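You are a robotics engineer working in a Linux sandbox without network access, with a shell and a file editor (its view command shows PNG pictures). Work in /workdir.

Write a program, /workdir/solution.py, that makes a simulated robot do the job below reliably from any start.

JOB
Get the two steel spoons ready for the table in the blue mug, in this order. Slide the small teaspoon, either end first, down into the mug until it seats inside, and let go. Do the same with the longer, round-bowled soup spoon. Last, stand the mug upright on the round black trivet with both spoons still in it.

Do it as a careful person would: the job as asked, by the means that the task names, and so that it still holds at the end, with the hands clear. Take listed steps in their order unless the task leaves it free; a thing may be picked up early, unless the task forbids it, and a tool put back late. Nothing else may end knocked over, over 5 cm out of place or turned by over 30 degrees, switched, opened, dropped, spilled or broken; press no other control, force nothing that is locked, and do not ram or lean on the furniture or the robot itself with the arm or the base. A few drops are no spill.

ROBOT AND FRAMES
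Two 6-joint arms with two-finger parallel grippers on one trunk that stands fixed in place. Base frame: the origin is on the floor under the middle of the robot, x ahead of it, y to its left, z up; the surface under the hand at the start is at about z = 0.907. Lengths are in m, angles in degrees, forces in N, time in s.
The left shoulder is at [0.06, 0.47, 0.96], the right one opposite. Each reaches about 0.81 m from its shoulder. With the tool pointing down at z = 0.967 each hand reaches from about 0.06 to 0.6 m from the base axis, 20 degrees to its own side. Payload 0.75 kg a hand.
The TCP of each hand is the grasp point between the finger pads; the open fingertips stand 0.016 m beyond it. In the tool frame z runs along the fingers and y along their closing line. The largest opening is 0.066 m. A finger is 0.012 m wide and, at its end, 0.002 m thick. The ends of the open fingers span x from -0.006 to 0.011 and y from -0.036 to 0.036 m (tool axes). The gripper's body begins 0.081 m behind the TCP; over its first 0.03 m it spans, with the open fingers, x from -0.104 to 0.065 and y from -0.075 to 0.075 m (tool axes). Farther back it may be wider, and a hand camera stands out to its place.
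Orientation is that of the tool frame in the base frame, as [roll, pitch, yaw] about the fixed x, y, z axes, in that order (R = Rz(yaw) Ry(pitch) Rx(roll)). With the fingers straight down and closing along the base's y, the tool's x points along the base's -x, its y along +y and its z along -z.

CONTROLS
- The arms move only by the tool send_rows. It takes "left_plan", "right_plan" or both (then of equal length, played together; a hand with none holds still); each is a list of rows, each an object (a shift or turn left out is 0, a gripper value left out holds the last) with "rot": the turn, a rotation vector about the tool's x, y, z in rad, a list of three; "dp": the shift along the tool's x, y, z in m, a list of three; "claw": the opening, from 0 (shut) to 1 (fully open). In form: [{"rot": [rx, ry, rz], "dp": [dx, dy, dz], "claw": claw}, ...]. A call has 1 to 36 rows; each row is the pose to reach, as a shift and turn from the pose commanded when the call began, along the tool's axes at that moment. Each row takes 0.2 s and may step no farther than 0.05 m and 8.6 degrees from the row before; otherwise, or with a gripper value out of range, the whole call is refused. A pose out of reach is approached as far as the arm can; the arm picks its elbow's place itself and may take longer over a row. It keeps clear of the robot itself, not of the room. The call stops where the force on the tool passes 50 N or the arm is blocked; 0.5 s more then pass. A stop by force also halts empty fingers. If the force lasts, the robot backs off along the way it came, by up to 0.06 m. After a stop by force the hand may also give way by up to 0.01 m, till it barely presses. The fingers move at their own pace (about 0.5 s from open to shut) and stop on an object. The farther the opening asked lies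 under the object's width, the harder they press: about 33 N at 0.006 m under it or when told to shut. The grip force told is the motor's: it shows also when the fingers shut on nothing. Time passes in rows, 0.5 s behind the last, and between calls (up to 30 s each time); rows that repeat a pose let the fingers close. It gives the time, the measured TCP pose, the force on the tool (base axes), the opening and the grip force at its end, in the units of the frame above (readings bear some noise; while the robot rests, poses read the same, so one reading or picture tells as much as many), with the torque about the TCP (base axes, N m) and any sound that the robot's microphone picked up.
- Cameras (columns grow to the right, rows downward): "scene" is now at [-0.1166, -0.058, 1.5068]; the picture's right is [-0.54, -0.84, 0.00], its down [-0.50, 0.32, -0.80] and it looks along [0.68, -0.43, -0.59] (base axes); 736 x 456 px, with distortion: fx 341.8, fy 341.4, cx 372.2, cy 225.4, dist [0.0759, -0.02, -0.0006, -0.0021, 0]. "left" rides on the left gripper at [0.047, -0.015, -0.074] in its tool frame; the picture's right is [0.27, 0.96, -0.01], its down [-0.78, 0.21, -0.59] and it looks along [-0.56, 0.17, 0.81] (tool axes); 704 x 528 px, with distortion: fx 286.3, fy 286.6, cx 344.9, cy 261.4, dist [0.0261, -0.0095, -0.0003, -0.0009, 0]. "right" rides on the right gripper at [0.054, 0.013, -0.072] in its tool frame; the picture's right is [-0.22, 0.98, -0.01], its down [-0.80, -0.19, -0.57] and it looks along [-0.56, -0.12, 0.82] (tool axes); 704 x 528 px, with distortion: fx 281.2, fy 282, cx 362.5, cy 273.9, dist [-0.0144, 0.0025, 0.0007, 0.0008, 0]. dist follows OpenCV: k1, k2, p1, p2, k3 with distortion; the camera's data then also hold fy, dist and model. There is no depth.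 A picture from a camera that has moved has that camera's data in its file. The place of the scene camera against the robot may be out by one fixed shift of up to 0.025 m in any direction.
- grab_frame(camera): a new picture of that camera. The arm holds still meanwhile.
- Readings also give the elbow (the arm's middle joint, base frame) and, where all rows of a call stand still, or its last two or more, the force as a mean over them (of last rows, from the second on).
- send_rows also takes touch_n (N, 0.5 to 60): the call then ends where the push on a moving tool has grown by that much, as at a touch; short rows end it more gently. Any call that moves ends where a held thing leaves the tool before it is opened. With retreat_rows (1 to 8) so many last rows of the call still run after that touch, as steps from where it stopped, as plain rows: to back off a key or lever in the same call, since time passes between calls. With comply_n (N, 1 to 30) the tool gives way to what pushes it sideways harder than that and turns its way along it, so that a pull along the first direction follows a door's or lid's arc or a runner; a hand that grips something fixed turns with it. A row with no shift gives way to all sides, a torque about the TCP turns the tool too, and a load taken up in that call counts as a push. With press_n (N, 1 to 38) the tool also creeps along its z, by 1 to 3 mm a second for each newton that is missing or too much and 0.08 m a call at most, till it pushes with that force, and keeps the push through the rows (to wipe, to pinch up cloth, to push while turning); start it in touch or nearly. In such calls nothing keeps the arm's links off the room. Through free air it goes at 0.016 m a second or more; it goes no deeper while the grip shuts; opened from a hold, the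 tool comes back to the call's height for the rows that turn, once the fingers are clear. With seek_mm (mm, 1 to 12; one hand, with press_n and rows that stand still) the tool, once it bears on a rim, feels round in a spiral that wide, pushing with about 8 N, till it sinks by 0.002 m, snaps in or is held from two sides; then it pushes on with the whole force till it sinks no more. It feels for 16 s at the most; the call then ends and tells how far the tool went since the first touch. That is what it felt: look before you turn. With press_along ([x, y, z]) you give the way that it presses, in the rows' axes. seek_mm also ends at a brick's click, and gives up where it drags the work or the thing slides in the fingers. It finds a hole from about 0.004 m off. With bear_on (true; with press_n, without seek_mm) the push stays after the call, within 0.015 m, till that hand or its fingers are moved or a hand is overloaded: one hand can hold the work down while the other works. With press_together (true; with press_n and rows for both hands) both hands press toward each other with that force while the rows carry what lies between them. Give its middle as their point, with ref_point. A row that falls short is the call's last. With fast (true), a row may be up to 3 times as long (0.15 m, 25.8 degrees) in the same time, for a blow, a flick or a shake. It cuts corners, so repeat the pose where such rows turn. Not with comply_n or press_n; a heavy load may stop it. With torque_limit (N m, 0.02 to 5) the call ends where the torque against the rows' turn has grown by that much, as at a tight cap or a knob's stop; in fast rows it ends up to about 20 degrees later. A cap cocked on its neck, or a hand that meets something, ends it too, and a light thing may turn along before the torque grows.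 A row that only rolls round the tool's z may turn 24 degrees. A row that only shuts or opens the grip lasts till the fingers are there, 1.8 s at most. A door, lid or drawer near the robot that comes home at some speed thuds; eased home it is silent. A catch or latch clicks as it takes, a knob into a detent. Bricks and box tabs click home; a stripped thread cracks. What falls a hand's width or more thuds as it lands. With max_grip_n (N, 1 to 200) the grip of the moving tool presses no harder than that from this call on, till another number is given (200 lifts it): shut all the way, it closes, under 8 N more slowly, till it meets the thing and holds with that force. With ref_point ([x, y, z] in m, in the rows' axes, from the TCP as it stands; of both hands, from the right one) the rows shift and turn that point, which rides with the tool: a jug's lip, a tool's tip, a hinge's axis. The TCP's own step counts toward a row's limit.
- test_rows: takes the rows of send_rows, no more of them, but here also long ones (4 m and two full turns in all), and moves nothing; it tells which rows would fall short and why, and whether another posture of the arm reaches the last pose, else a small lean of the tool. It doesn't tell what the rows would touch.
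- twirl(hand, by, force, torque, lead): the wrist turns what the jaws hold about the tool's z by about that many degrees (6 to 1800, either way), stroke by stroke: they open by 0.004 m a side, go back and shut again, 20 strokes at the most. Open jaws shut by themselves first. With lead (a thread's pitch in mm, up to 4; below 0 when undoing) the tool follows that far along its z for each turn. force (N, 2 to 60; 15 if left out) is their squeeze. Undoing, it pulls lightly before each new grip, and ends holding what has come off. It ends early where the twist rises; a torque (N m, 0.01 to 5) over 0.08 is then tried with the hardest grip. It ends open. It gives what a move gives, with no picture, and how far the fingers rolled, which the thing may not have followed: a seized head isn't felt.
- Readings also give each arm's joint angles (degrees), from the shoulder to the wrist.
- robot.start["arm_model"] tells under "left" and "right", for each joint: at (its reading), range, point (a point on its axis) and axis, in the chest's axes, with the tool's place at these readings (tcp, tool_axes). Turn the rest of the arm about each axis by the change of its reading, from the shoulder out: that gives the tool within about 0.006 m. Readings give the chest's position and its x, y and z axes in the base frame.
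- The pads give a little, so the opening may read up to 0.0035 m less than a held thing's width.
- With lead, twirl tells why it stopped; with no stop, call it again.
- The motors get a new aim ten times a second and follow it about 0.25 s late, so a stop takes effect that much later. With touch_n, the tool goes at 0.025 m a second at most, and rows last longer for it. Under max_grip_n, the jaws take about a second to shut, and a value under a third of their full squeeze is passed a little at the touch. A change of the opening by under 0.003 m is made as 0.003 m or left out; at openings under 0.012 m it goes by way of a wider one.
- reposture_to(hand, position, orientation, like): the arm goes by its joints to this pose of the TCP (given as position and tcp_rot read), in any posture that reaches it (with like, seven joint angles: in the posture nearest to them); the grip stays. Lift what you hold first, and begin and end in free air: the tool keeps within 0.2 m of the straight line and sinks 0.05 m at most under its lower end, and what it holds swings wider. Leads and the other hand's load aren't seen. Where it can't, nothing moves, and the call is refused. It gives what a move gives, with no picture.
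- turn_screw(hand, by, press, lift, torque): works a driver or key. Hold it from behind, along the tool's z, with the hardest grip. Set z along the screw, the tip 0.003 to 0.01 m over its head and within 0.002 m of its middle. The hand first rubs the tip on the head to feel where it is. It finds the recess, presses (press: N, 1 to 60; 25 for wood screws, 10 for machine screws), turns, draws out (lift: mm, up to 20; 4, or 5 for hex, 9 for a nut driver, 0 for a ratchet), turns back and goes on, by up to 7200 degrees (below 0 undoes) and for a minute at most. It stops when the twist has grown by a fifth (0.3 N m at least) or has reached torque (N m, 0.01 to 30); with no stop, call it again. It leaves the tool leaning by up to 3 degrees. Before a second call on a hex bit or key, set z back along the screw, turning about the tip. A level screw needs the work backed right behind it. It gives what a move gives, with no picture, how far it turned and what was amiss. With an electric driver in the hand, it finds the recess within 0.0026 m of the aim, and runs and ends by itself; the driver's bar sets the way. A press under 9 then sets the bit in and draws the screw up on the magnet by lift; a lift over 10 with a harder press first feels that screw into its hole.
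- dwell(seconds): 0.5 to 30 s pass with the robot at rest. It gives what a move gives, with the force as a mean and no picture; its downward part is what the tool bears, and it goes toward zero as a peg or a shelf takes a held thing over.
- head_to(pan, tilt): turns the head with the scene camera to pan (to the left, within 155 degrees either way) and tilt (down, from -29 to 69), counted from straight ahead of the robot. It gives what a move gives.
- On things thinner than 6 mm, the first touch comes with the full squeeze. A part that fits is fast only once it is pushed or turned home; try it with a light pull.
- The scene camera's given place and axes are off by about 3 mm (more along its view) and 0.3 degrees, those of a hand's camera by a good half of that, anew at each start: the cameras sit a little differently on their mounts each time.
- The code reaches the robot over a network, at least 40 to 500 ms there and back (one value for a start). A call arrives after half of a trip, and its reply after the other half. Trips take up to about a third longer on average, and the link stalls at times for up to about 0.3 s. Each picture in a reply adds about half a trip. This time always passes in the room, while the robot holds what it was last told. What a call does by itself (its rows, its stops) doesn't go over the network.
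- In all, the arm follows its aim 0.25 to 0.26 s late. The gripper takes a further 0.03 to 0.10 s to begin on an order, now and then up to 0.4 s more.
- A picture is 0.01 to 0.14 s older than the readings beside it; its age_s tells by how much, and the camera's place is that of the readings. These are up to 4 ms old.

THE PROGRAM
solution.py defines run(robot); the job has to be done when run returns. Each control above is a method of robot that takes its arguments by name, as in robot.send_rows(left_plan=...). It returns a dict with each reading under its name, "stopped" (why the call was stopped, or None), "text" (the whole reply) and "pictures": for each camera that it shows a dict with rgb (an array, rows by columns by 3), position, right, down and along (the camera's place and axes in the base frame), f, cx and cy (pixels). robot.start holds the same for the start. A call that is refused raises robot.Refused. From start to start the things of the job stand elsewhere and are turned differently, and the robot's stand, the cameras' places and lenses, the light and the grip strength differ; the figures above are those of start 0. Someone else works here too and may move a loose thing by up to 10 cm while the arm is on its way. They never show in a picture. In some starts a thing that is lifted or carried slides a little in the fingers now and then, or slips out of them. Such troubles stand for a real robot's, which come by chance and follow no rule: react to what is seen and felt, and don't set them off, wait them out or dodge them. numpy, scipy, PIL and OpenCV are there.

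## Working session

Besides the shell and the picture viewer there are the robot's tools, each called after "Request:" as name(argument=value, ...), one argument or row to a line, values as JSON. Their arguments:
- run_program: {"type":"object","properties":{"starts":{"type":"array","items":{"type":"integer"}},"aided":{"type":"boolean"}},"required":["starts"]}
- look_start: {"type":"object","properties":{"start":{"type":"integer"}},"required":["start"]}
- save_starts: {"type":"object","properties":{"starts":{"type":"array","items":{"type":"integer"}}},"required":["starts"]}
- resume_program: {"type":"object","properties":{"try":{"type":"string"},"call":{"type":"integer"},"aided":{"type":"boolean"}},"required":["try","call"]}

Start 0 reads:
clock: 0.0
left_position: [0.3008, 0.4695, 1.1823]
left_tcp_rot: [180.0, -0.4, -180.0]
left_contact_force: [0.5, 0.9, 0.2]
left_wrist_torque: [0.02, 0.07, 0.0]
left_grip_width: 0.066
left_grip_force: 0.0
left_joint angles: [0.1, -17.5, 0.0, 84.3, 0.0, 113.6, 0.1]
left_elbow: [0.0269, 0.47, 1.2638]
right_position: [0.3185, -0.464, 1.1853]
right_tcp_rot: [179.9, -0.5, -180.0]
right_contact_force: [0.4, 0.2, 1.4]
right_wrist_torque: [0.0, 0.0, 0.01]
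right_grip_width: 0.066
right_grip_force: 0.1
right_joint angles: [1.2, -14.0, 0.0, 80.5, 0.1, 114.1, 1.2]
right_elbow: [0.045, -0.47, 1.265]
chest position: [-0.0001, -0.0001, 0.96]
chest axes: [[1.0, 0.0, 0.0], [0.0, 1.0, 0.0], [0.0, 0.0, 1.0]]
head pan, tilt: [-32.7, 36.5]
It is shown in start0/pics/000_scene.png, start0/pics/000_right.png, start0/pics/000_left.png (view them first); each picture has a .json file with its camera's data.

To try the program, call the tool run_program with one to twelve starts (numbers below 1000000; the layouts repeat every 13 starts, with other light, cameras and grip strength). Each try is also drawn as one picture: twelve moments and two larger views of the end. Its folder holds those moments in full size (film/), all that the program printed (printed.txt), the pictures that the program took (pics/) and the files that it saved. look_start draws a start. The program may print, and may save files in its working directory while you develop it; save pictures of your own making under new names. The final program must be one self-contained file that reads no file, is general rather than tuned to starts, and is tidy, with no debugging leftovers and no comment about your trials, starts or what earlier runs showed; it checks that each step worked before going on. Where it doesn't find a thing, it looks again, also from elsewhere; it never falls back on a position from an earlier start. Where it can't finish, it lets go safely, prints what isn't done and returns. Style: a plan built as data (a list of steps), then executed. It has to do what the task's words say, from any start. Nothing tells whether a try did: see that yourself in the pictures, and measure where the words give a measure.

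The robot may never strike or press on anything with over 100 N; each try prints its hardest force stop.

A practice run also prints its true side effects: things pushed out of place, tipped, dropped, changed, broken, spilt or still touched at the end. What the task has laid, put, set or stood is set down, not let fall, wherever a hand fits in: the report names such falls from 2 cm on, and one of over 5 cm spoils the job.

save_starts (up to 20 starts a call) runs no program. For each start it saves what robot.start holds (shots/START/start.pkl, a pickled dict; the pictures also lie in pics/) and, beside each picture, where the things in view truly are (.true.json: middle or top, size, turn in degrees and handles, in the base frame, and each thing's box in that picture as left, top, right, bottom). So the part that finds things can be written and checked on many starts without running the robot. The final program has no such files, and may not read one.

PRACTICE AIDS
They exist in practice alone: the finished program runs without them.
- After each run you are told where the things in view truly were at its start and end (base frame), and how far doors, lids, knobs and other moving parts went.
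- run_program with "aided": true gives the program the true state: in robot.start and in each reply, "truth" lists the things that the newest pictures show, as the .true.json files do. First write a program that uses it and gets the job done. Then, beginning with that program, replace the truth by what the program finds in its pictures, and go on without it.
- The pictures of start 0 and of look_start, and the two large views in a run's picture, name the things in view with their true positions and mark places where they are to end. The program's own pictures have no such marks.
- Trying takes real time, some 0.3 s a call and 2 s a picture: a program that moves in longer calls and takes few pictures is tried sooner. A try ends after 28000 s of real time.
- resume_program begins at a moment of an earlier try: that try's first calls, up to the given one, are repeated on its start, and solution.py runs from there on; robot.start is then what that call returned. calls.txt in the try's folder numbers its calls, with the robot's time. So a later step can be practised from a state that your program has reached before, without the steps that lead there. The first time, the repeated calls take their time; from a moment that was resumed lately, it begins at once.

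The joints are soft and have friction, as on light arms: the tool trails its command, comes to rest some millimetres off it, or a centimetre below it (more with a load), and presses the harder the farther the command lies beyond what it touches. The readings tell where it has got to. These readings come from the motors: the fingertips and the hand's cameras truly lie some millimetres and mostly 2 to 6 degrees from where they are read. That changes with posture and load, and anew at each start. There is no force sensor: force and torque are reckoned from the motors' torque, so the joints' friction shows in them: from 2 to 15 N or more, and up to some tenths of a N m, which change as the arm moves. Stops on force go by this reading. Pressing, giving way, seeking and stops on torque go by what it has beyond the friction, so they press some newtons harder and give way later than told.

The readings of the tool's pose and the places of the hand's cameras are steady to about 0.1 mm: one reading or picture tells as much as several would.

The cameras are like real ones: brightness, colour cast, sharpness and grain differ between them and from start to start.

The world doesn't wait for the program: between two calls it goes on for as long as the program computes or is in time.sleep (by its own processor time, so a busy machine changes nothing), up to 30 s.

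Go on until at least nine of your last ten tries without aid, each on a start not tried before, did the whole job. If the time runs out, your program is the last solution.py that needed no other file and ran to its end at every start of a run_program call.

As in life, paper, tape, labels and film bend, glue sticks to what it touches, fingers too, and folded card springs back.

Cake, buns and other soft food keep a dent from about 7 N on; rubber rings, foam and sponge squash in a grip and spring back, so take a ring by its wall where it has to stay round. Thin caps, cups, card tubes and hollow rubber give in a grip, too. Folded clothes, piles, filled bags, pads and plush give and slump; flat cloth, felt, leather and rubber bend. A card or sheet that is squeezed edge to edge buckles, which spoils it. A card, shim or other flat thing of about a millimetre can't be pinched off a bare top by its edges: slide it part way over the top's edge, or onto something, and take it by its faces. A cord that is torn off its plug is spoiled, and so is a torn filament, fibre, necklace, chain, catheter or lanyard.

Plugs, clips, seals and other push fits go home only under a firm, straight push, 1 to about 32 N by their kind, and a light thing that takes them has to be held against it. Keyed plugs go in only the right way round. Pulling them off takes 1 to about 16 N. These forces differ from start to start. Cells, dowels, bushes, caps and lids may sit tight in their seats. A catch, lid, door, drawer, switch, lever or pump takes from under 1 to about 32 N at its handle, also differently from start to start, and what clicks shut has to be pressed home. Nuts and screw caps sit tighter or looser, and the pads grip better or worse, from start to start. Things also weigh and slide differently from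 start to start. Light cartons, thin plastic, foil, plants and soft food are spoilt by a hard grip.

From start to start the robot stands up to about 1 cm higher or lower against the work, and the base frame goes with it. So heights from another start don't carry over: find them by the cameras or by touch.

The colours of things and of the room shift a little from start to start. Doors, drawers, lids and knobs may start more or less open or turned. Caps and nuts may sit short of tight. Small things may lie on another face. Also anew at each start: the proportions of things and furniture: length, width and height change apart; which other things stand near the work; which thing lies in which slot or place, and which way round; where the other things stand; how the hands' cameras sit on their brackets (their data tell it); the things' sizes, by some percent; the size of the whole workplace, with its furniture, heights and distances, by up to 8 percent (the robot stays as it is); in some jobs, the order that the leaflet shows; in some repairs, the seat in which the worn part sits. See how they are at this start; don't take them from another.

```bash
cd /workdir && ls -laR . | head -50 && cat start0/pics/*.json; nproc; python3 -c "import cv2, scipy, numpy; print(cv2.__version__, scipy.__version__, numpy.__version__)"
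```

```text
.:
total 16
drwxr-xr-x  4 agent agent 4096 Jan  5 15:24 .
drwxr-xr-x 22 root  root  4096 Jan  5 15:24 ..
drwxr-xr-x  2 agent agent 4096 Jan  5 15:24 pics
drwxr-xr-x  3 agent agent 4096 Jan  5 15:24 start0

./pics:
total 8
drwxr-xr-x 2 agent agent 4096 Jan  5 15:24 .
drwxr-xr-x 4 agent agent 4096 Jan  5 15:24 ..

./start0:
total 12
drwxr-xr-x 3 agent agent 4096 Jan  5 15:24 .
drwxr-xr-x 4 agent agent 4096 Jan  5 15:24 ..
drwxr-xr-x 2 agent agent 4096 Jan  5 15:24 pics

./start0/pics:
total 1436
drwxr-xr-x 2 agent agent   4096 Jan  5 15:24 .
drwxr-xr-x 3 agent agent   4096 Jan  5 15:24 ..
-rw-r--r-- 1 agent agent    277 Jan  1  1970 000_left.json
-rw-r--r-- 1 agent agent 531571 Jan  1  1970 000_left.png
-rw-r--r-- 1 agent agent    275 Jan  1  1970 000_right.json
-rw-r--r-- 1 agent agent 464168 Jan  1  1970 000_right.png
-rw-r--r-- 1 agent agent    277 Jan  1  1970 000_scene.json
-rw-r--r-- 1 agent agent 448396 Jan  1  1970 000_scene.png
{"position": [0.2557, 0.4541, 1.2568], "right": [-0.2665, 0.9638, 0.0146], "down": [0.7859, 0.2085, 0.5823], "along": [0.558, 0.1666, -0.8129], "f": 286.3, "cx": 344.9, "cy": 261.4, "fy": 286.6, "dist": [0.0261, -0.0095, -0.0003, -0.0009, 0], "model": "radial", "age_s": 0.082}{"position": [0.2655, -0.451, 1.2587], "right": [0.2203, 0.9753, 0.0131], "down": [0.8065, -0.1897, 0.56], "along": [0.5487, -0.1128, -0.8284], "f": 281.2, "cx": 362.5, "cy": 273.9, "fy": 282.0, "dist": [-0.0144, 0.0025, 0.0007, 0.0008, 0], "model": "radial", "age_s": 0.077}{"position": [-0.1166, -0.058, 1.5068], "right": [-0.5401, -0.8416, 0.0], "down": [-0.5002, 0.321, -0.8042], "along": [0.6769, -0.4344, -0.5943], "f": 341.8, "cx": 372.2, "cy": 225.4, "fy": 341.4, "dist": [0.0759, -0.02, -0.0006, -0.0021, 0], "model": "radial", "age_s": 0.068}2
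4.12.0 1.16.1 2.3.5
```

View /workdir/start0/pics/000_scene.png

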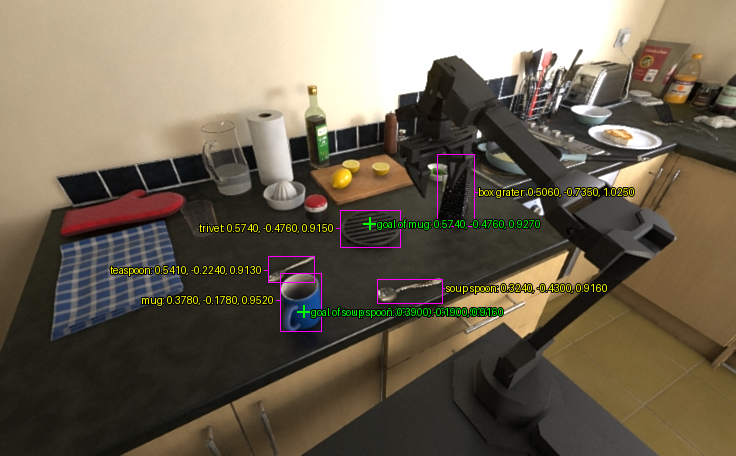

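View /workdir/start0/pics/000_right.png

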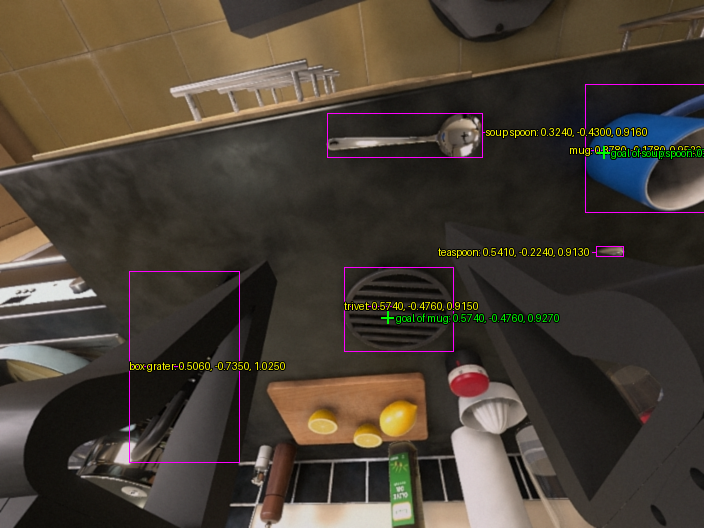

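View /workdir/start0/pics/000_left.png

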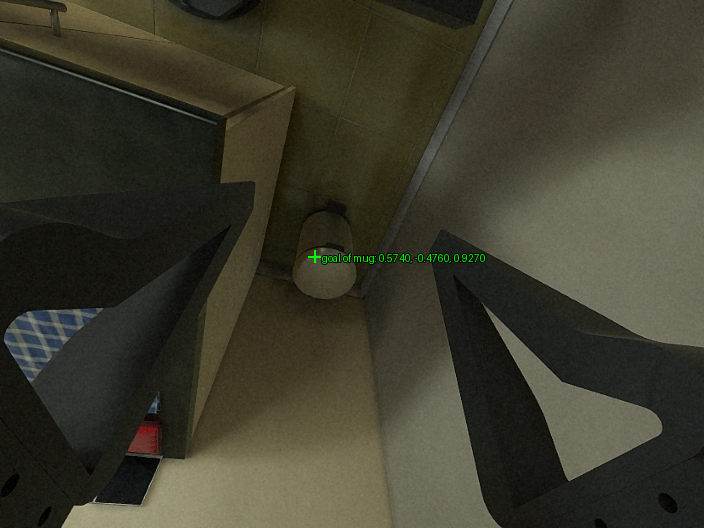

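Request:
save_starts(
  starts=[0,1,2,3,4,5,6,7,8,9,10,11,12,13,14,15,16,17,18,19],
)

```text
shots/0: start.pkl, pics/000_scene.true.json, pics/000_right.true.json, pics/000_left.true.json
shots/1: start.pkl, pics/000_scene.true.json, pics/000_right.true.json, pics/000_left.true.json
shots/2: start.pkl, pics/000_scene.true.json, pics/000_right.true.json, pics/000_left.true.json
shots/3: start.pkl, pics/000_scene.true.json, pics/000_right.true.json, pics/000_left.true.json
shots/4: start.pkl, pics/000_scene.true.json, pics/000_right.true.json, pics/000_left.true.json
shots/5: start.pkl, pics/000_scene.true.json, pics/000_right.true.json, pics/000_left.true.json
shots/6: start.pkl, pics/000_scene.true.json, pics/000_right.true.json, pics/000_left.true.json
shots/7: start.pkl, pics/000_scene.true.json, pics/000_right.true.json, pics/000_left.true.json
shots/8: start.pkl, pics/000_scene.true.json, pics/000_right.true.json, pics/000_left.true.json
shots/9: start.pkl, pics/000_scene.true.json, pics/000_right.true.json, pics/000_left.true.json
shots/10: start.pkl, pics/000_scene.true.json, pics/000_right.true.json, pics/000_left.true.json
shots/11: start.pkl, pics/000_scene.true.json, pics/000_right.true.json, pics/000_left.true.json
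shots/12: start.pkl, pics/000_scene.true.json, pics/000_right.true.json, pics/000_left.true.json
shots/13: start.pkl, pics/000_scene.true.json, pics/000_right.true.json, pics/000_left.true.json
shots/14: start.pkl, pics/000_scene.true.json, pics/000_right.true.json, pics/000_left.true.json
shots/15: start.pkl, pics/000_scene.true.json, pics/000_right.true.json, pics/000_left.true.json
shots/16: start.pkl, pics/000_scene.true.json, pics/000_right.true.json, pics/000_left.true.json
shots/17: start.pkl, pics/000_scene.true.json, pics/000_right.true.json, pics/000_left.true.json
shots/18: start.pkl, pics/000_scene.true.json, pics/000_right.true.json, pics/000_left.true.json
shots/19: start.pkl, pics/000_scene.true.json, pics/000_right.true.json, pics/000_left.true.json
```

```bash
cd /workdir && ls -R shots/0 && cat shots/0/pics/*.true.json && python3 -c "
import pickle,pprint
s=pickle.load(open('shots/0/start.pkl','rb'))
for k,v in s.items():
    if k=='pictures':
        for c,p in v.items(): print(c,{a:(b if a!='rgb' else b.shape) for a,b in p.items()})
    else: print(k, ':', v)
"; pip list 2>/dev/null | head -60; free -g
```

```text
shots/0:
pics
start.pkl

shots/0/pics:
000_left.json
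000_left.png
000_left.true.json
000_right.json
000_right.png
000_right.true.json
000_scene.json
000_scene.png
000_scene.true.json
{"time_s": 0.0, "things": [{"name": "teaspoon", "centre": [0.541, -0.224, 0.913], "size": [0.134, 0.028, 0.014], "yaw": 103.0, "tilt": 0, "foot_top_z": [0.907, 0.92], "handles": [[0.545, -0.242, 0.913]]}, {"name": "mug", "centre": [0.378, -0.178, 0.952], "size": [0.111, 0.075, 0.091], "yaw": 133.0, "tilt": 0, "foot_top_z": [0.907, 0.998], "handles": [[0.344, -0.14, 0.96]]}, {"name": "soup spoon", "centre": [0.324, -0.43, 0.916], "size": [0.17, 0.043, 0.018], "yaw": 81.0, "tilt": 0, "foot_top_z": [0.907, 0.924], "handles": [[0.321, -0.454, 0.915]]}, {"name": "trivet", "centre": [0.574, -0.476, 0.915], "size": [0.173, 0.173, 0.017], "yaw": -106.0, "tilt": 0, "foot_top_z": [0.907, 0.924]}, {"name": "box grater", "centre": [0.506, -0.735, 1.025], "size": [0.1, 0.074, 0.236], "yaw": -56.0, "tilt": 0, "foot_top_z": [0.907, 1.143]}]}{"time_s": 0.0, "things": [{"name": "teaspoon", "centre": [0.541, -0.224, 0.913], "size": [0.134, 0.028, 0.014], "yaw": 103.0, "tilt": 0, "foot_top_z": [0.907, 0.92], "handles": [[0.545, -0.242, 0.913]], "box": [596, 246, 623, 256]}, {"name": "mug", "centre": [0.378, -0.178, 0.952], "size": [0.111, 0.075, 0.091], "yaw": 133.0, "tilt": 0, "foot_top_z": [0.907, 0.998], "handles": [[0.344, -0.14, 0.96]], "box": [585, 84, 735, 212]}, {"name": "soup spoon", "centre": [0.324, -0.43, 0.916], "size": [0.17, 0.043, 0.018], "yaw": 81.0, "tilt": 0, "foot_top_z": [0.907, 0.924], "handles": [[0.321, -0.454, 0.915]], "box": [327, 113, 482, 157]}, {"name": "trivet", "centre": [0.574, -0.476, 0.915], "size": [0.173, 0.173, 0.017], "yaw": -106.0, "tilt": 0, "foot_top_z": [0.907, 0.924], "box": [344, 267, 453, 351]}, {"name": "box grater",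 "centre": [0.506, -0.735, 1.025], "size": [0.1, 0.074, 0.236], "yaw": -56.0, "tilt": 0, "foot_top_z": [0.907, 1.143], "box": [129, 271, 239, 462]}]}{"time_s": 0.0, "things": [{"name": "teaspoon", "centre": [0.541, -0.224, 0.913], "size": [0.134, 0.028, 0.014], "yaw": 103.0, "tilt": 0, "foot_top_z": [0.907, 0.92], "handles": [[0.545, -0.242, 0.913]], "box": [268, 256, 314, 282]}, {"name": "mug", "centre": [0.378, -0.178, 0.952], "size": [0.111, 0.075, 0.091], "yaw": 133.0, "tilt": 0, "foot_top_z": [0.907, 0.998], "handles": [[0.344, -0.14, 0.96]], "box": [280, 273, 321, 331]}, {"name": "soup spoon", "centre": [0.324, -0.43, 0.916], "size": [0.17, 0.043, 0.018], "yaw": 81.0, "tilt": 0, "foot_top_z": [0.907, 0.924], "handles": [[0.321, -0.454, 0.915]], "box": [377, 279, 442, 303]}, {"name": "trivet", "centre": [0.574, -0.476, 0.915], "size": [0.173, 0.173, 0.017], "yaw": -106.0, "tilt": 0, "foot_top_z": [0.907, 0.924], "box": [340, 210, 400, 247]}, {"name": "box grater", "centre": [0.506, -0.735, 1.025], "size": [0.1, 0.074, 0.236], "yaw": -56.0, "tilt": 0, "foot_top_z": [0.907, 1.143], "box": [437, 154, 474, 226]}]}stopped : None
text : clock: 0.0
left_position: [0.3008, 0.4695, 1.1823]
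left_tcp_rot: [180.0, -0.4, -180.0]
left_contact_force: [0.5, 0.9, 0.2]
left_wrist_torque: [0.02, 0.07, 0.0]
left_grip_width: 0.066
left_grip_force: 0.0
left_joint angles: [0.1, -17.5, 0.0, 84.3, 0.0, 113.6, 0.1]
left_elbow: [0.0269, 0.47, 1.2638]
right_position: [0.3185, -0.464, 1.1853]
right_tcp_rot: [179.9, -0.5, -180.0]
right_contact_force: [0.4, 0.2, 1.4]
right_wrist_torque: [0.0, 0.0, 0.01]
right_grip_width: 0.066
right_grip_force: 0.1
right_joint angles: [1.2, -14.0, 0.0, 80.5, 0.1, 114.1, 1.2]
right_elbow: [0.045, -0.47, 1.265]
chest position: [-0.0001, -0.0001, 0.96]
chest axes: [[1.0, 0.0, 0.0], [0.0, 1.0, 0.0], [0.0, 0.0, 1.0]]
head pan, tilt: [-32.7, 36.5]
clock : 0.0
left_position : [0.3008, 0.4695, 1.1823]
left_tcp_rot : [180.0, -0.4, -180.0]
left_contact_force : [0.5, 0.9, 0.2]
left_wrist_torque : [0.02, 0.07, 0.0]
left_grip_width : 0.066
left_grip_force : 0.0
left_joint angles : [0.1, -17.5, 0.0, 84.3, 0.0, 113.6, 0.1]
left_elbow : [0.0269, 0.47, 1.2638]
right_position : [0.3185, -0.464, 1.1853]
right_tcp_rot : [179.9, -0.5, -180.0]
right_contact_force : [0.4, 0.2, 1.4]
right_wrist_torque : [0.0, 0.0, 0.01]
right_grip_width : 0.066
right_grip_force : 0.1
right_joint angles : [1.2, -14.0, 0.0, 80.5, 0.1, 114.1, 1.2]
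right_elbow : [0.045, -0.47, 1.265]
chest position : [-0.0001, -0.0001, 0.96]
chest axes : [[1.0, 0.0, 0.0], [0.0, 1.0, 0.0], [0.0, 0.0, 1.0]]
head pan, tilt : [-32.7, 36.5]
scene {'position': array([-0.1166, -0.058 ,  1.5068]), 'right': array([-0.5401, -0.8416,  0.    ]), 'down': array([-0.5002,  0.321 , -0.8042]), 'along': array([ 0.6769, -0.4344, -0.5943]), 'f': 341.8, 'cx': 372.2, 'cy': 225.4, 'fy': 341.4, 'dist': array([ 0.0759, -0.02  , -0.0006, -0.0021,  0.    ]), 'model': 'radial', 'age_s': 0.068, 'rgb': (456, 736, 3)}
right {'position': array([ 0.2655, -0.451 ,  1.2587]), 'right': array([0.2203, 0.9753, 0.0131]), 'down': array([ 0.8065, -0.1897,  0.56  ]), 'along': array([ 0.5487, -0.1128, -0.8284]), 'f': 281.2, 'cx': 362.5, 'cy': 273.9, 'fy': 282.0, 'dist': array([-0.0144,  0.0025,  0.0007,  0.0008,  0.    ]), 'model': 'radial', 'age_s': 0.077, 'rgb': (528, 704, 3)}
left {'position': array([0.2557, 0.4541, 1.2568]), 'right': array([-0.2665,  0.9638,  0.0146]), 'down': array([0.7859, 0.2085, 0.5823]), 'along': array([ 0.558 ,  0.1666, -0.8129]), 'f': 286.3, 'cx': 344.9, 'cy': 261.4, 'fy': 286.6, 'dist': array([ 0.0261, -0.0095, -0.0003, -0.0009,  0.    ]), 'model': 'radial', 'age_s': 0.082, 'rgb': (528, 704, 3)}
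arm_model : {'left': {'at': [0.1, -17.46, 0.0, 84.29, 0.04, 113.64, 0.09], 'range': [[-175.0, 175.0], [-104.0, 70.0], [0.0, 0.0], [2.0, 178.0], [-175.0, 175.0], [-105.0, 126.0], [-175.0, 175.0]], 'point': [[0.06, 0.47, -0.048], [0.06, 0.47, 0.0], [0.06, 0.47, 0.0], [0.0268, 0.4701, 0.304], [0.2107, 0.4697, 0.3827], [0.3026, 0.4696, 0.4221], [0.3017, 0.4695, 0.3173]], 'axis': [[0.0, 0.0, -1.0], [0.0017, 1.0, 0.0], [0.0, 0.0, 0.0], [0.0017, 1.0, 0.0], [-0.9194, 0.0016, -0.3934], [0.002, 1.0, -0.0006], [0.0083, 0.0006, 1.0]], 'slides': [False, False, False, False, False, False, False], 'tcp': [0.301, 0.4695, 0.2223], 'tool_axes': [[-1.0, -0.0004, 0.0075], [-0.0004, 1.0, -0.0006], [-0.0075, -0.0006, -1.0]]}, 'right': {'at': [1.24, -14.0, 0.0, 80.49, 0.13, 114.06, 1.2], 'range': [[-175.0, 175.0], [-104.0, 70.0], [0.0, 0.0], [2.0, 178.0], [-175.0, 175.0], [-105.0, 126.0], [-175.0, 175.0]], 'point': [[0.06, -0.47, -0.0481], [0.06, -0.47, 0.0], [0.06, -0.47, 0.0], [0.0452, -0.4703, 0.3055], [0.2285, -0.4664, 0.3853], [0.3202, -0.4644, 0.4252], [0.3192, -0.4642, 0.3204]], 'axis': [[0.0, 0.0, 1.0], [-0.0216, 0.9998, 0.0], [0.0, 0.0, 0.0], [-0.0216, 0.9998, 0.0], [0.9168, 0.0198, 0.3989], [-0.0225, 0.9997, 0.0021], [-0.0096, 0.0019, -1.0]], 'slides': [False, False, False, False, False, False, False], 'tcp': [0.3184, -0.464, 0.2254], 'tool_axes': [[-1.0, -0.0007, 0.0088], [-0.0007, 1.0, 0.0019], [-0.0088, 0.0019, -1.0]]}}
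               total        used        free      shared  buff/cache   available
Mem:               3           0           3           0           0           3
Swap:              0           0           0
```

```bash
cd /workdir && mkdir -p dev && python3 -c "
import cv2,numpy as np
for n,rng in enumerate([range(0,6),range(6,12),range(12,18)]):
    ims=[]
    for i in rng:
        im=cv2.imread(f'shots/{i}/pics/000_scene.png'); im=cv2.resize(im,(736,456))
        cv2.putText(im,str(i),(10,30),0,1,(0,0,255),2); ims.append(im)
    cv2.imwrite(f'dev/m{n}.png',np.vstack([np.hstack(ims[k:k+2]) for k in (0,2,4)]))
"
```

```text
(no output)
```

View /workdir/dev/m0.png

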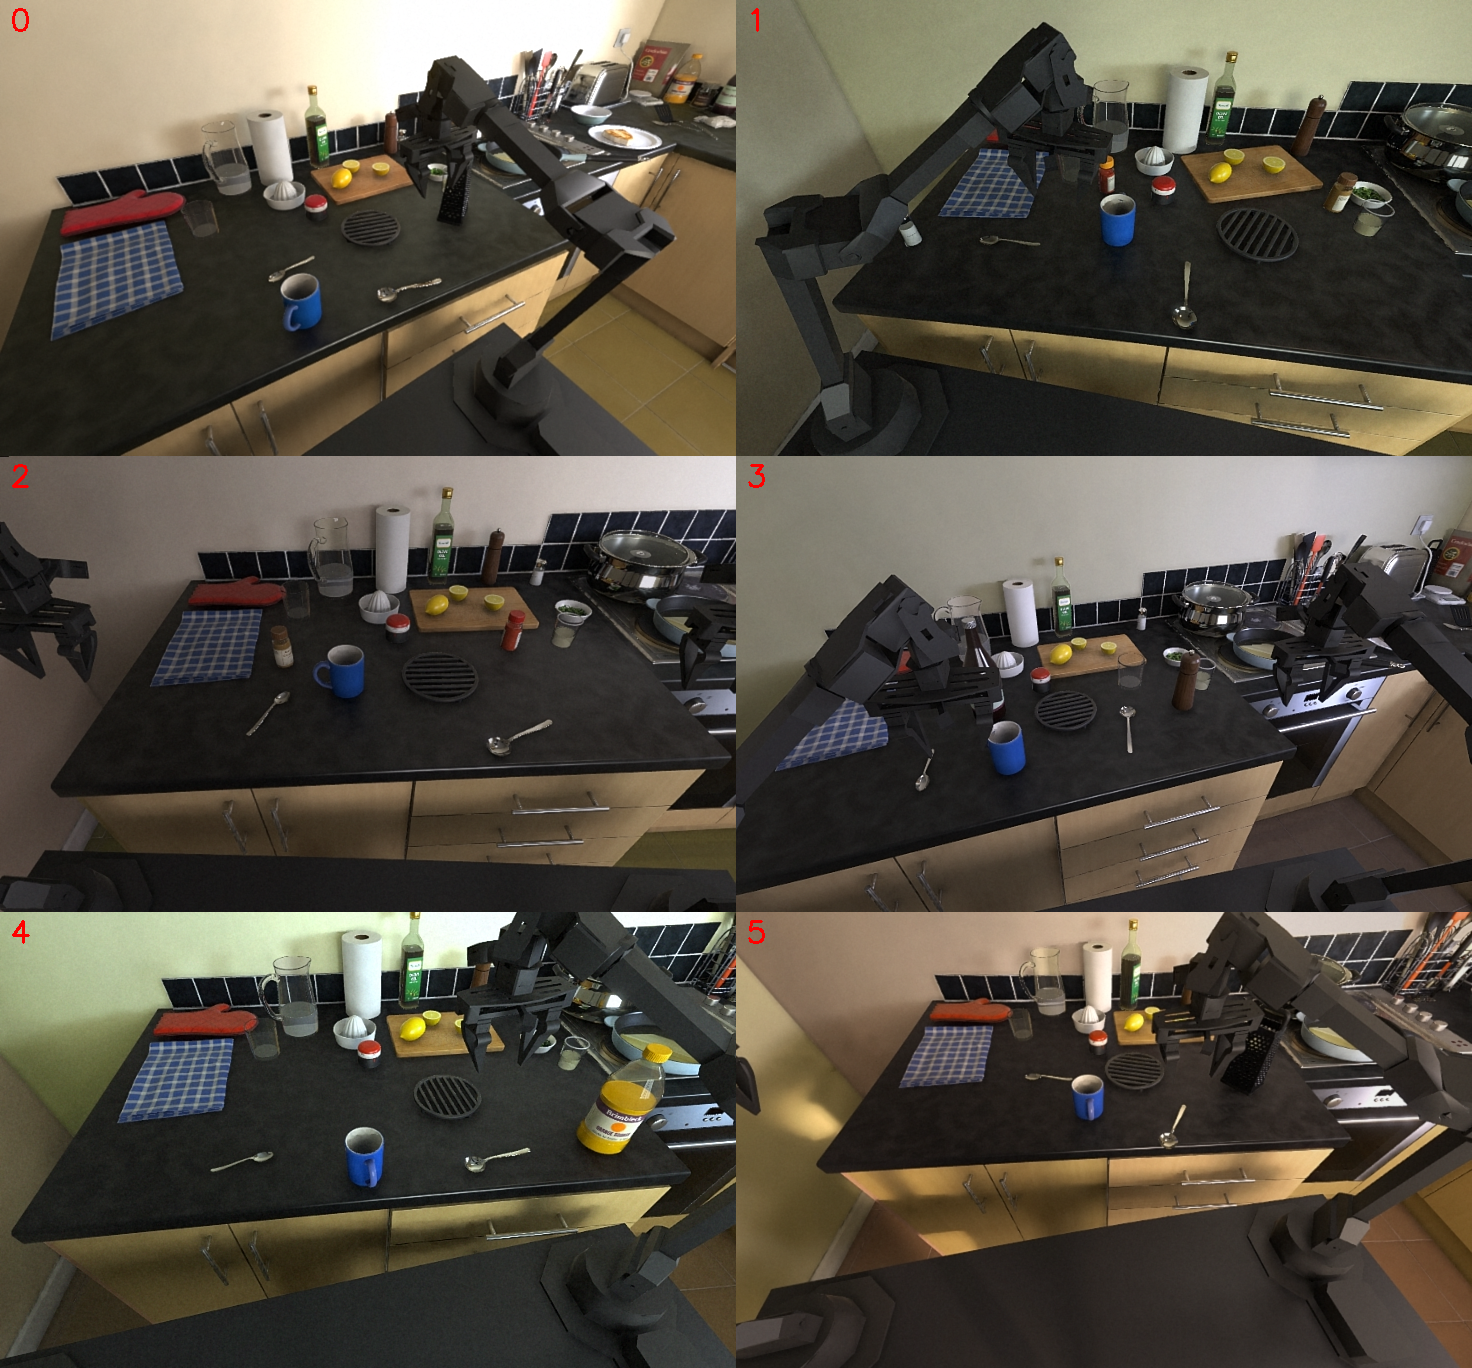

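View /workdir/dev/m1.png

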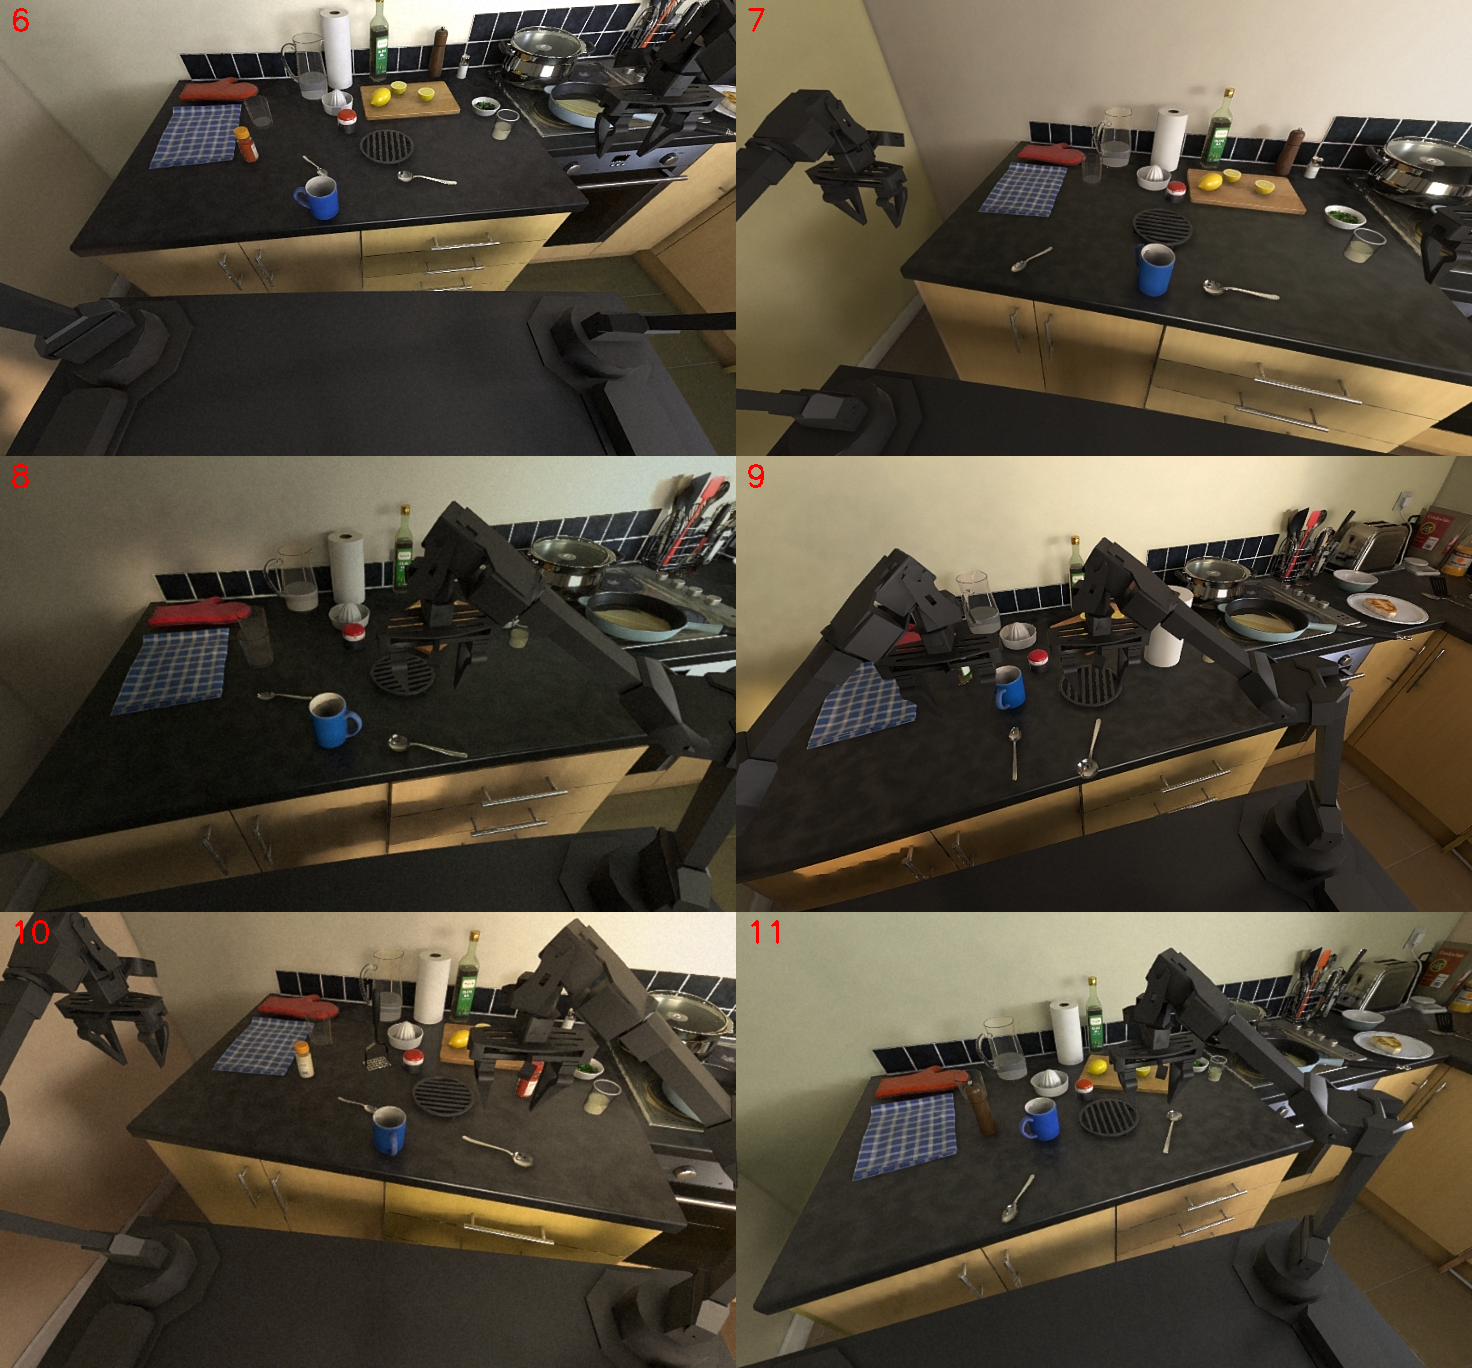

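View /workdir/dev/m2.png

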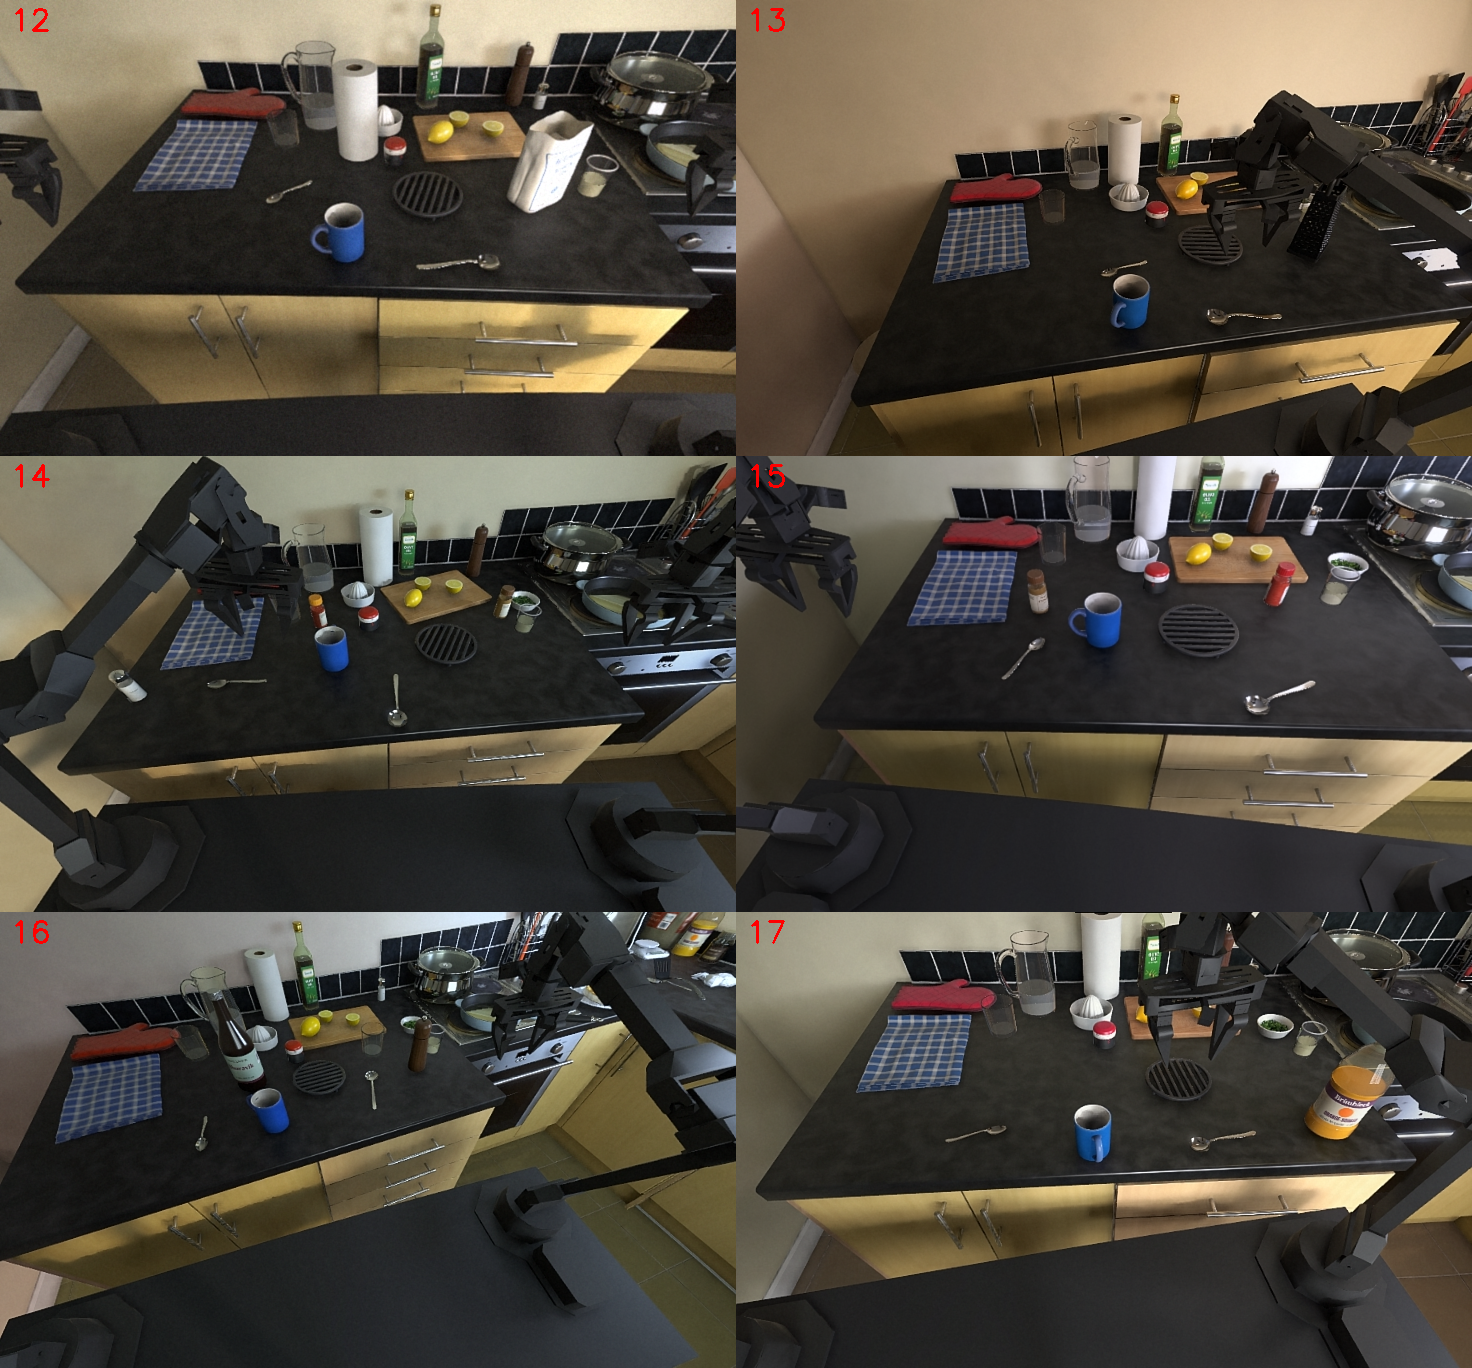

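```bash
cd /workdir && python3 -c "
import json,pickle
for i in range(20):
    s=pickle.load(open(f'shots/{i}/start.pkl','rb'))
    print(i, s['right_position'], s['left_position'], s['head pan, tilt'], s['pictures']['scene']['position'], s['pictures']['scene']['rgb'].shape, s['chest position'])
    for t in json.load(open(f'shots/{i}/pics/000_scene.true.json'))['things']:
        print('    ',t['name'],t['centre'],t['size'],t['yaw'],t['tilt'],t['foot_top_z'],t.get('handles'))
"
```

```text
0 [0.3185, -0.464, 1.1853] [0.3008, 0.4695, 1.1823] [-32.7, 36.5] [-0.1166 -0.058   1.5068] (456, 736, 3) [-0.0001, -0.0001, 0.96]
     teaspoon [0.541, -0.224, 0.913] [0.134, 0.028, 0.014] 103.0 0 [0.907, 0.92] [[0.545, -0.242, 0.913]]
     mug [0.378, -0.178, 0.952] [0.111, 0.075, 0.091] 133.0 0 [0.907, 0.998] [[0.344, -0.14, 0.96]]
     soup spoon [0.324, -0.43, 0.916] [0.17, 0.043, 0.018] 81.0 0 [0.907, 0.924] [[0.321, -0.454, 0.915]]
     trivet [0.574, -0.476, 0.915] [0.173, 0.173, 0.017] -106.0 0 [0.907, 0.924] None
     box grater [0.506, -0.735, 1.025] [0.1, 0.074, 0.236] -56.0 0 [0.907, 1.143] None
1 [0.3003, -0.4703, 1.1577] [0.299, 0.1912, 1.1988] [10.6, 40.3] [-0.1048  0.019   1.4998] (456, 736, 3) [0.0002, 0.0002, 0.9601]
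     teaspoon [0.444, 0.388, 0.919] [0.143, 0.029, 0.015] 97.0 0 [0.911, 0.926] [[0.446, 0.368, 0.918]]
     mug [0.535, 0.14, 0.961] [0.119, 0.08, 0.1] -1.0 0 [0.911, 1.011] [[0.591, 0.139, 0.97]]
     soup spoon [0.371, -0.03, 0.921] [0.182, 0.046, 0.019] 178.0 0 [0.911, 0.93] [[0.396, -0.031, 0.921]]
     trivet [0.577, -0.192, 0.921] [0.185, 0.185, 0.019] -26.0 0 [0.911, 0.93] None
     juice glass [0.645, -0.452, 0.95] [0.062, 0.061, 0.077] -78.0 0 [0.911, 0.989] None
     lid [0.701, 0.204, 1.006] [0.039, 0.039, 0.018] 58.0 0 [0.997, 1.015] None
2 [0.2998, -0.4703, 1.157] [0.3002, 0.4698, 1.1573] [1.8, 41.6] [-0.1045  0.0033  1.4973] (456, 736, 3) [-0.0, -0.0001, 0.96]
     teaspoon [0.456, 0.247, 0.918] [0.143, 0.029, 0.014] -26.0 0 [0.911, 0.925] [[0.438, 0.256, 0.918]]
     mug [0.543, 0.098, 0.96] [0.118, 0.08, 0.097] 107.0 0 [0.911, 1.008] [[0.527, 0.15, 0.968]]
     soup spoon [0.401, -0.292, 0.92] [0.181, 0.046, 0.019] 122.0 0 [0.911, 0.93] [[0.415, -0.313, 0.92]]
     trivet [0.584, -0.141, 0.92] [0.184, 0.184, 0.018] -87.0 0 [0.911, 0.929] None
     lid [0.639, 0.249, 1.005] [0.039, 0.039, 0.018] -32.0 0 [0.996, 1.014] None
3 [0.3002, -0.4698, 1.1578] [0.2643, 0.1202, 1.1907] [-11.0, 36.4] [-0.1016 -0.0205  1.5068] (456, 736, 3) [0.0001, -0.0, 0.96]
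     teaspoon [0.5, 0.267, 0.909] [0.135, 0.028, 0.014] 180.0 0 [0.902, 0.916] [[0.519, 0.267, 0.909]]
     mug [0.493, 0.09, 0.953] [0.112, 0.076, 0.101] 50.0 0 [0.902, 1.004] [[0.527, 0.13, 0.962]]
     soup spoon [0.542, -0.234, 0.911] [0.172, 0.044, 0.018] -13.0 0 [0.902, 0.92] [[0.518, -0.229, 0.911]]
     trivet [0.645, -0.079, 0.912] [0.174, 0.174, 0.019] -83.0 0 [0.902, 0.922] None
     pepper mill [0.619, -0.419, 0.992] [0.06, 0.06, 0.179] 43.0 0 [0.902, 1.081] None
     beer bottle cap [0.686, 0.133, 1.178] [0.032, 0.031, 0.016] -101.0 0 [1.17, 1.186] None
     juice glass [0.689, -0.508, 0.947] [0.061, 0.059, 0.089] -134.0 0 [0.902, 0.991] None
4 [0.3036, -0.2886, 1.1926] [0.301, 0.47, 1.1896] [-12.0, 45.7] [-0.1109 -0.0204  1.4902] (456, 736, 3) [-0.0, 0.0001, 0.9601]
     teaspoon [0.438, 0.152, 0.914] [0.129, 0.026, 0.013] -85.0 0 [0.907, 0.921] [[0.436, 0.17, 0.914]]
     mug [0.342, -0.096, 0.956] [0.107, 0.072, 0.098] -177.0 0 [0.907, 1.005] [[0.293, -0.099, 0.965]]
     soup spoon [0.334, -0.38, 0.916] [0.164, 0.042, 0.017] 99.0 0 [0.907, 0.925] [[0.337, -0.403, 0.916]]
     trivet [0.545, -0.342, 0.917] [0.166, 0.166, 0.019] 1.0 0 [0.907, 0.926] None
     squash bottle cap [0.341, -0.625, 1.131] [0.038, 0.038, 0.016] -123.0 0 [1.123, 1.139] None
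     squash bottle [0.341, -0.625, 1.021] [0.096, 0.094, 0.228] -123.0 0 [0.907, 1.135] None
5 [0.2708, -0.2284, 1.1903] [0.3008, 0.4704, 1.1841] [-9.7, 49.3] [-0.1143 -0.0158  1.4842] (456, 736, 3) [0.0001, 0.0, 0.96]
     teaspoon [0.658, 0.042, 0.917] [0.147, 0.03, 0.015] 80.0 0 [0.909, 0.924] [[0.655, 0.022, 0.916]]
     mug [0.478, -0.062, 0.956] [0.122, 0.082, 0.094] 179.0 0 [0.909, 1.003] [[0.421, -0.061, 0.964]]
     soup spoon [0.391, -0.286, 0.919] [0.187, 0.048, 0.02] 145.0 0 [0.909, 0.929] [[0.413, -0.301, 0.919]]
     trivet [0.644, -0.231, 0.918] [0.19, 0.19, 0.018] 67.0 0 [0.909, 0.927] None
     box grater [0.534, -0.544, 1.027] [0.1, 0.074, 0.236] 32.0 0 [0.909, 1.145] None
6 [0.3003, -0.4701, 1.1572] [0.2518, 0.6612, 1.1738] [-0.6, 50.5] [-1.1450e-01 -1.0000e-03  1.4822e+00] (456, 736, 3) [0.0001, 0.0002, 0.9599]
     teaspoon [0.558, 0.144, 0.91] [0.137, 0.028, 0.014] -142.0 0 [0.903, 0.917] [[0.573, 0.156, 0.91]]
     mug [0.383, 0.115, 0.948] [0.114, 0.077, 0.089] 88.0 0 [0.903, 0.993] [[0.385, 0.168, 0.955]]
     soup spoon [0.492, -0.194, 0.912] [0.175, 0.044, 0.018] 82.0 0 [0.903, 0.922] [[0.489, -0.219, 0.912]]
     trivet [0.646, -0.083, 0.912] [0.177, 0.177, 0.017] 0.0 0 [0.903, 0.92] None
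7 [0.3002, -0.47, 1.1571] [0.3001, 0.4703, 1.1577] [8.5, 37.8] [-0.102   0.0158  1.5043] (456, 736, 3) [-0.0001, -0.0, 0.9598]
     teaspoon [0.466, 0.247, 0.924] [0.136, 0.028, 0.014] 145.0 0 [0.917, 0.931] [[0.482, 0.236, 0.924]]
     mug [0.437, -0.056, 0.969] [0.113, 0.076, 0.103] 40.0 0 [0.917, 1.02] [[0.477, -0.022, 0.977]]
     soup spoon [0.43, -0.272, 0.926] [0.172, 0.044, 0.018] 91.0 0 [0.917, 0.935] [[0.43, -0.296, 0.926]]
     trivet [0.649, -0.102, 0.927] [0.175, 0.175, 0.019] 85.0 0 [0.917, 0.937] None
     juice glass [0.602, -0.593, 0.956] [0.062, 0.06, 0.077] -60.0 0 [0.917, 0.994] NoneTraceback (most recent call last):
  File "<string>", line 7, in <module>
    print('    ',t['name'],t['centre'],t['size'],t['yaw'],t['tilt'],t['foot_top_z'],t.get('handles'))
                                       ~^^^^^^^^
KeyError: 'size'
```

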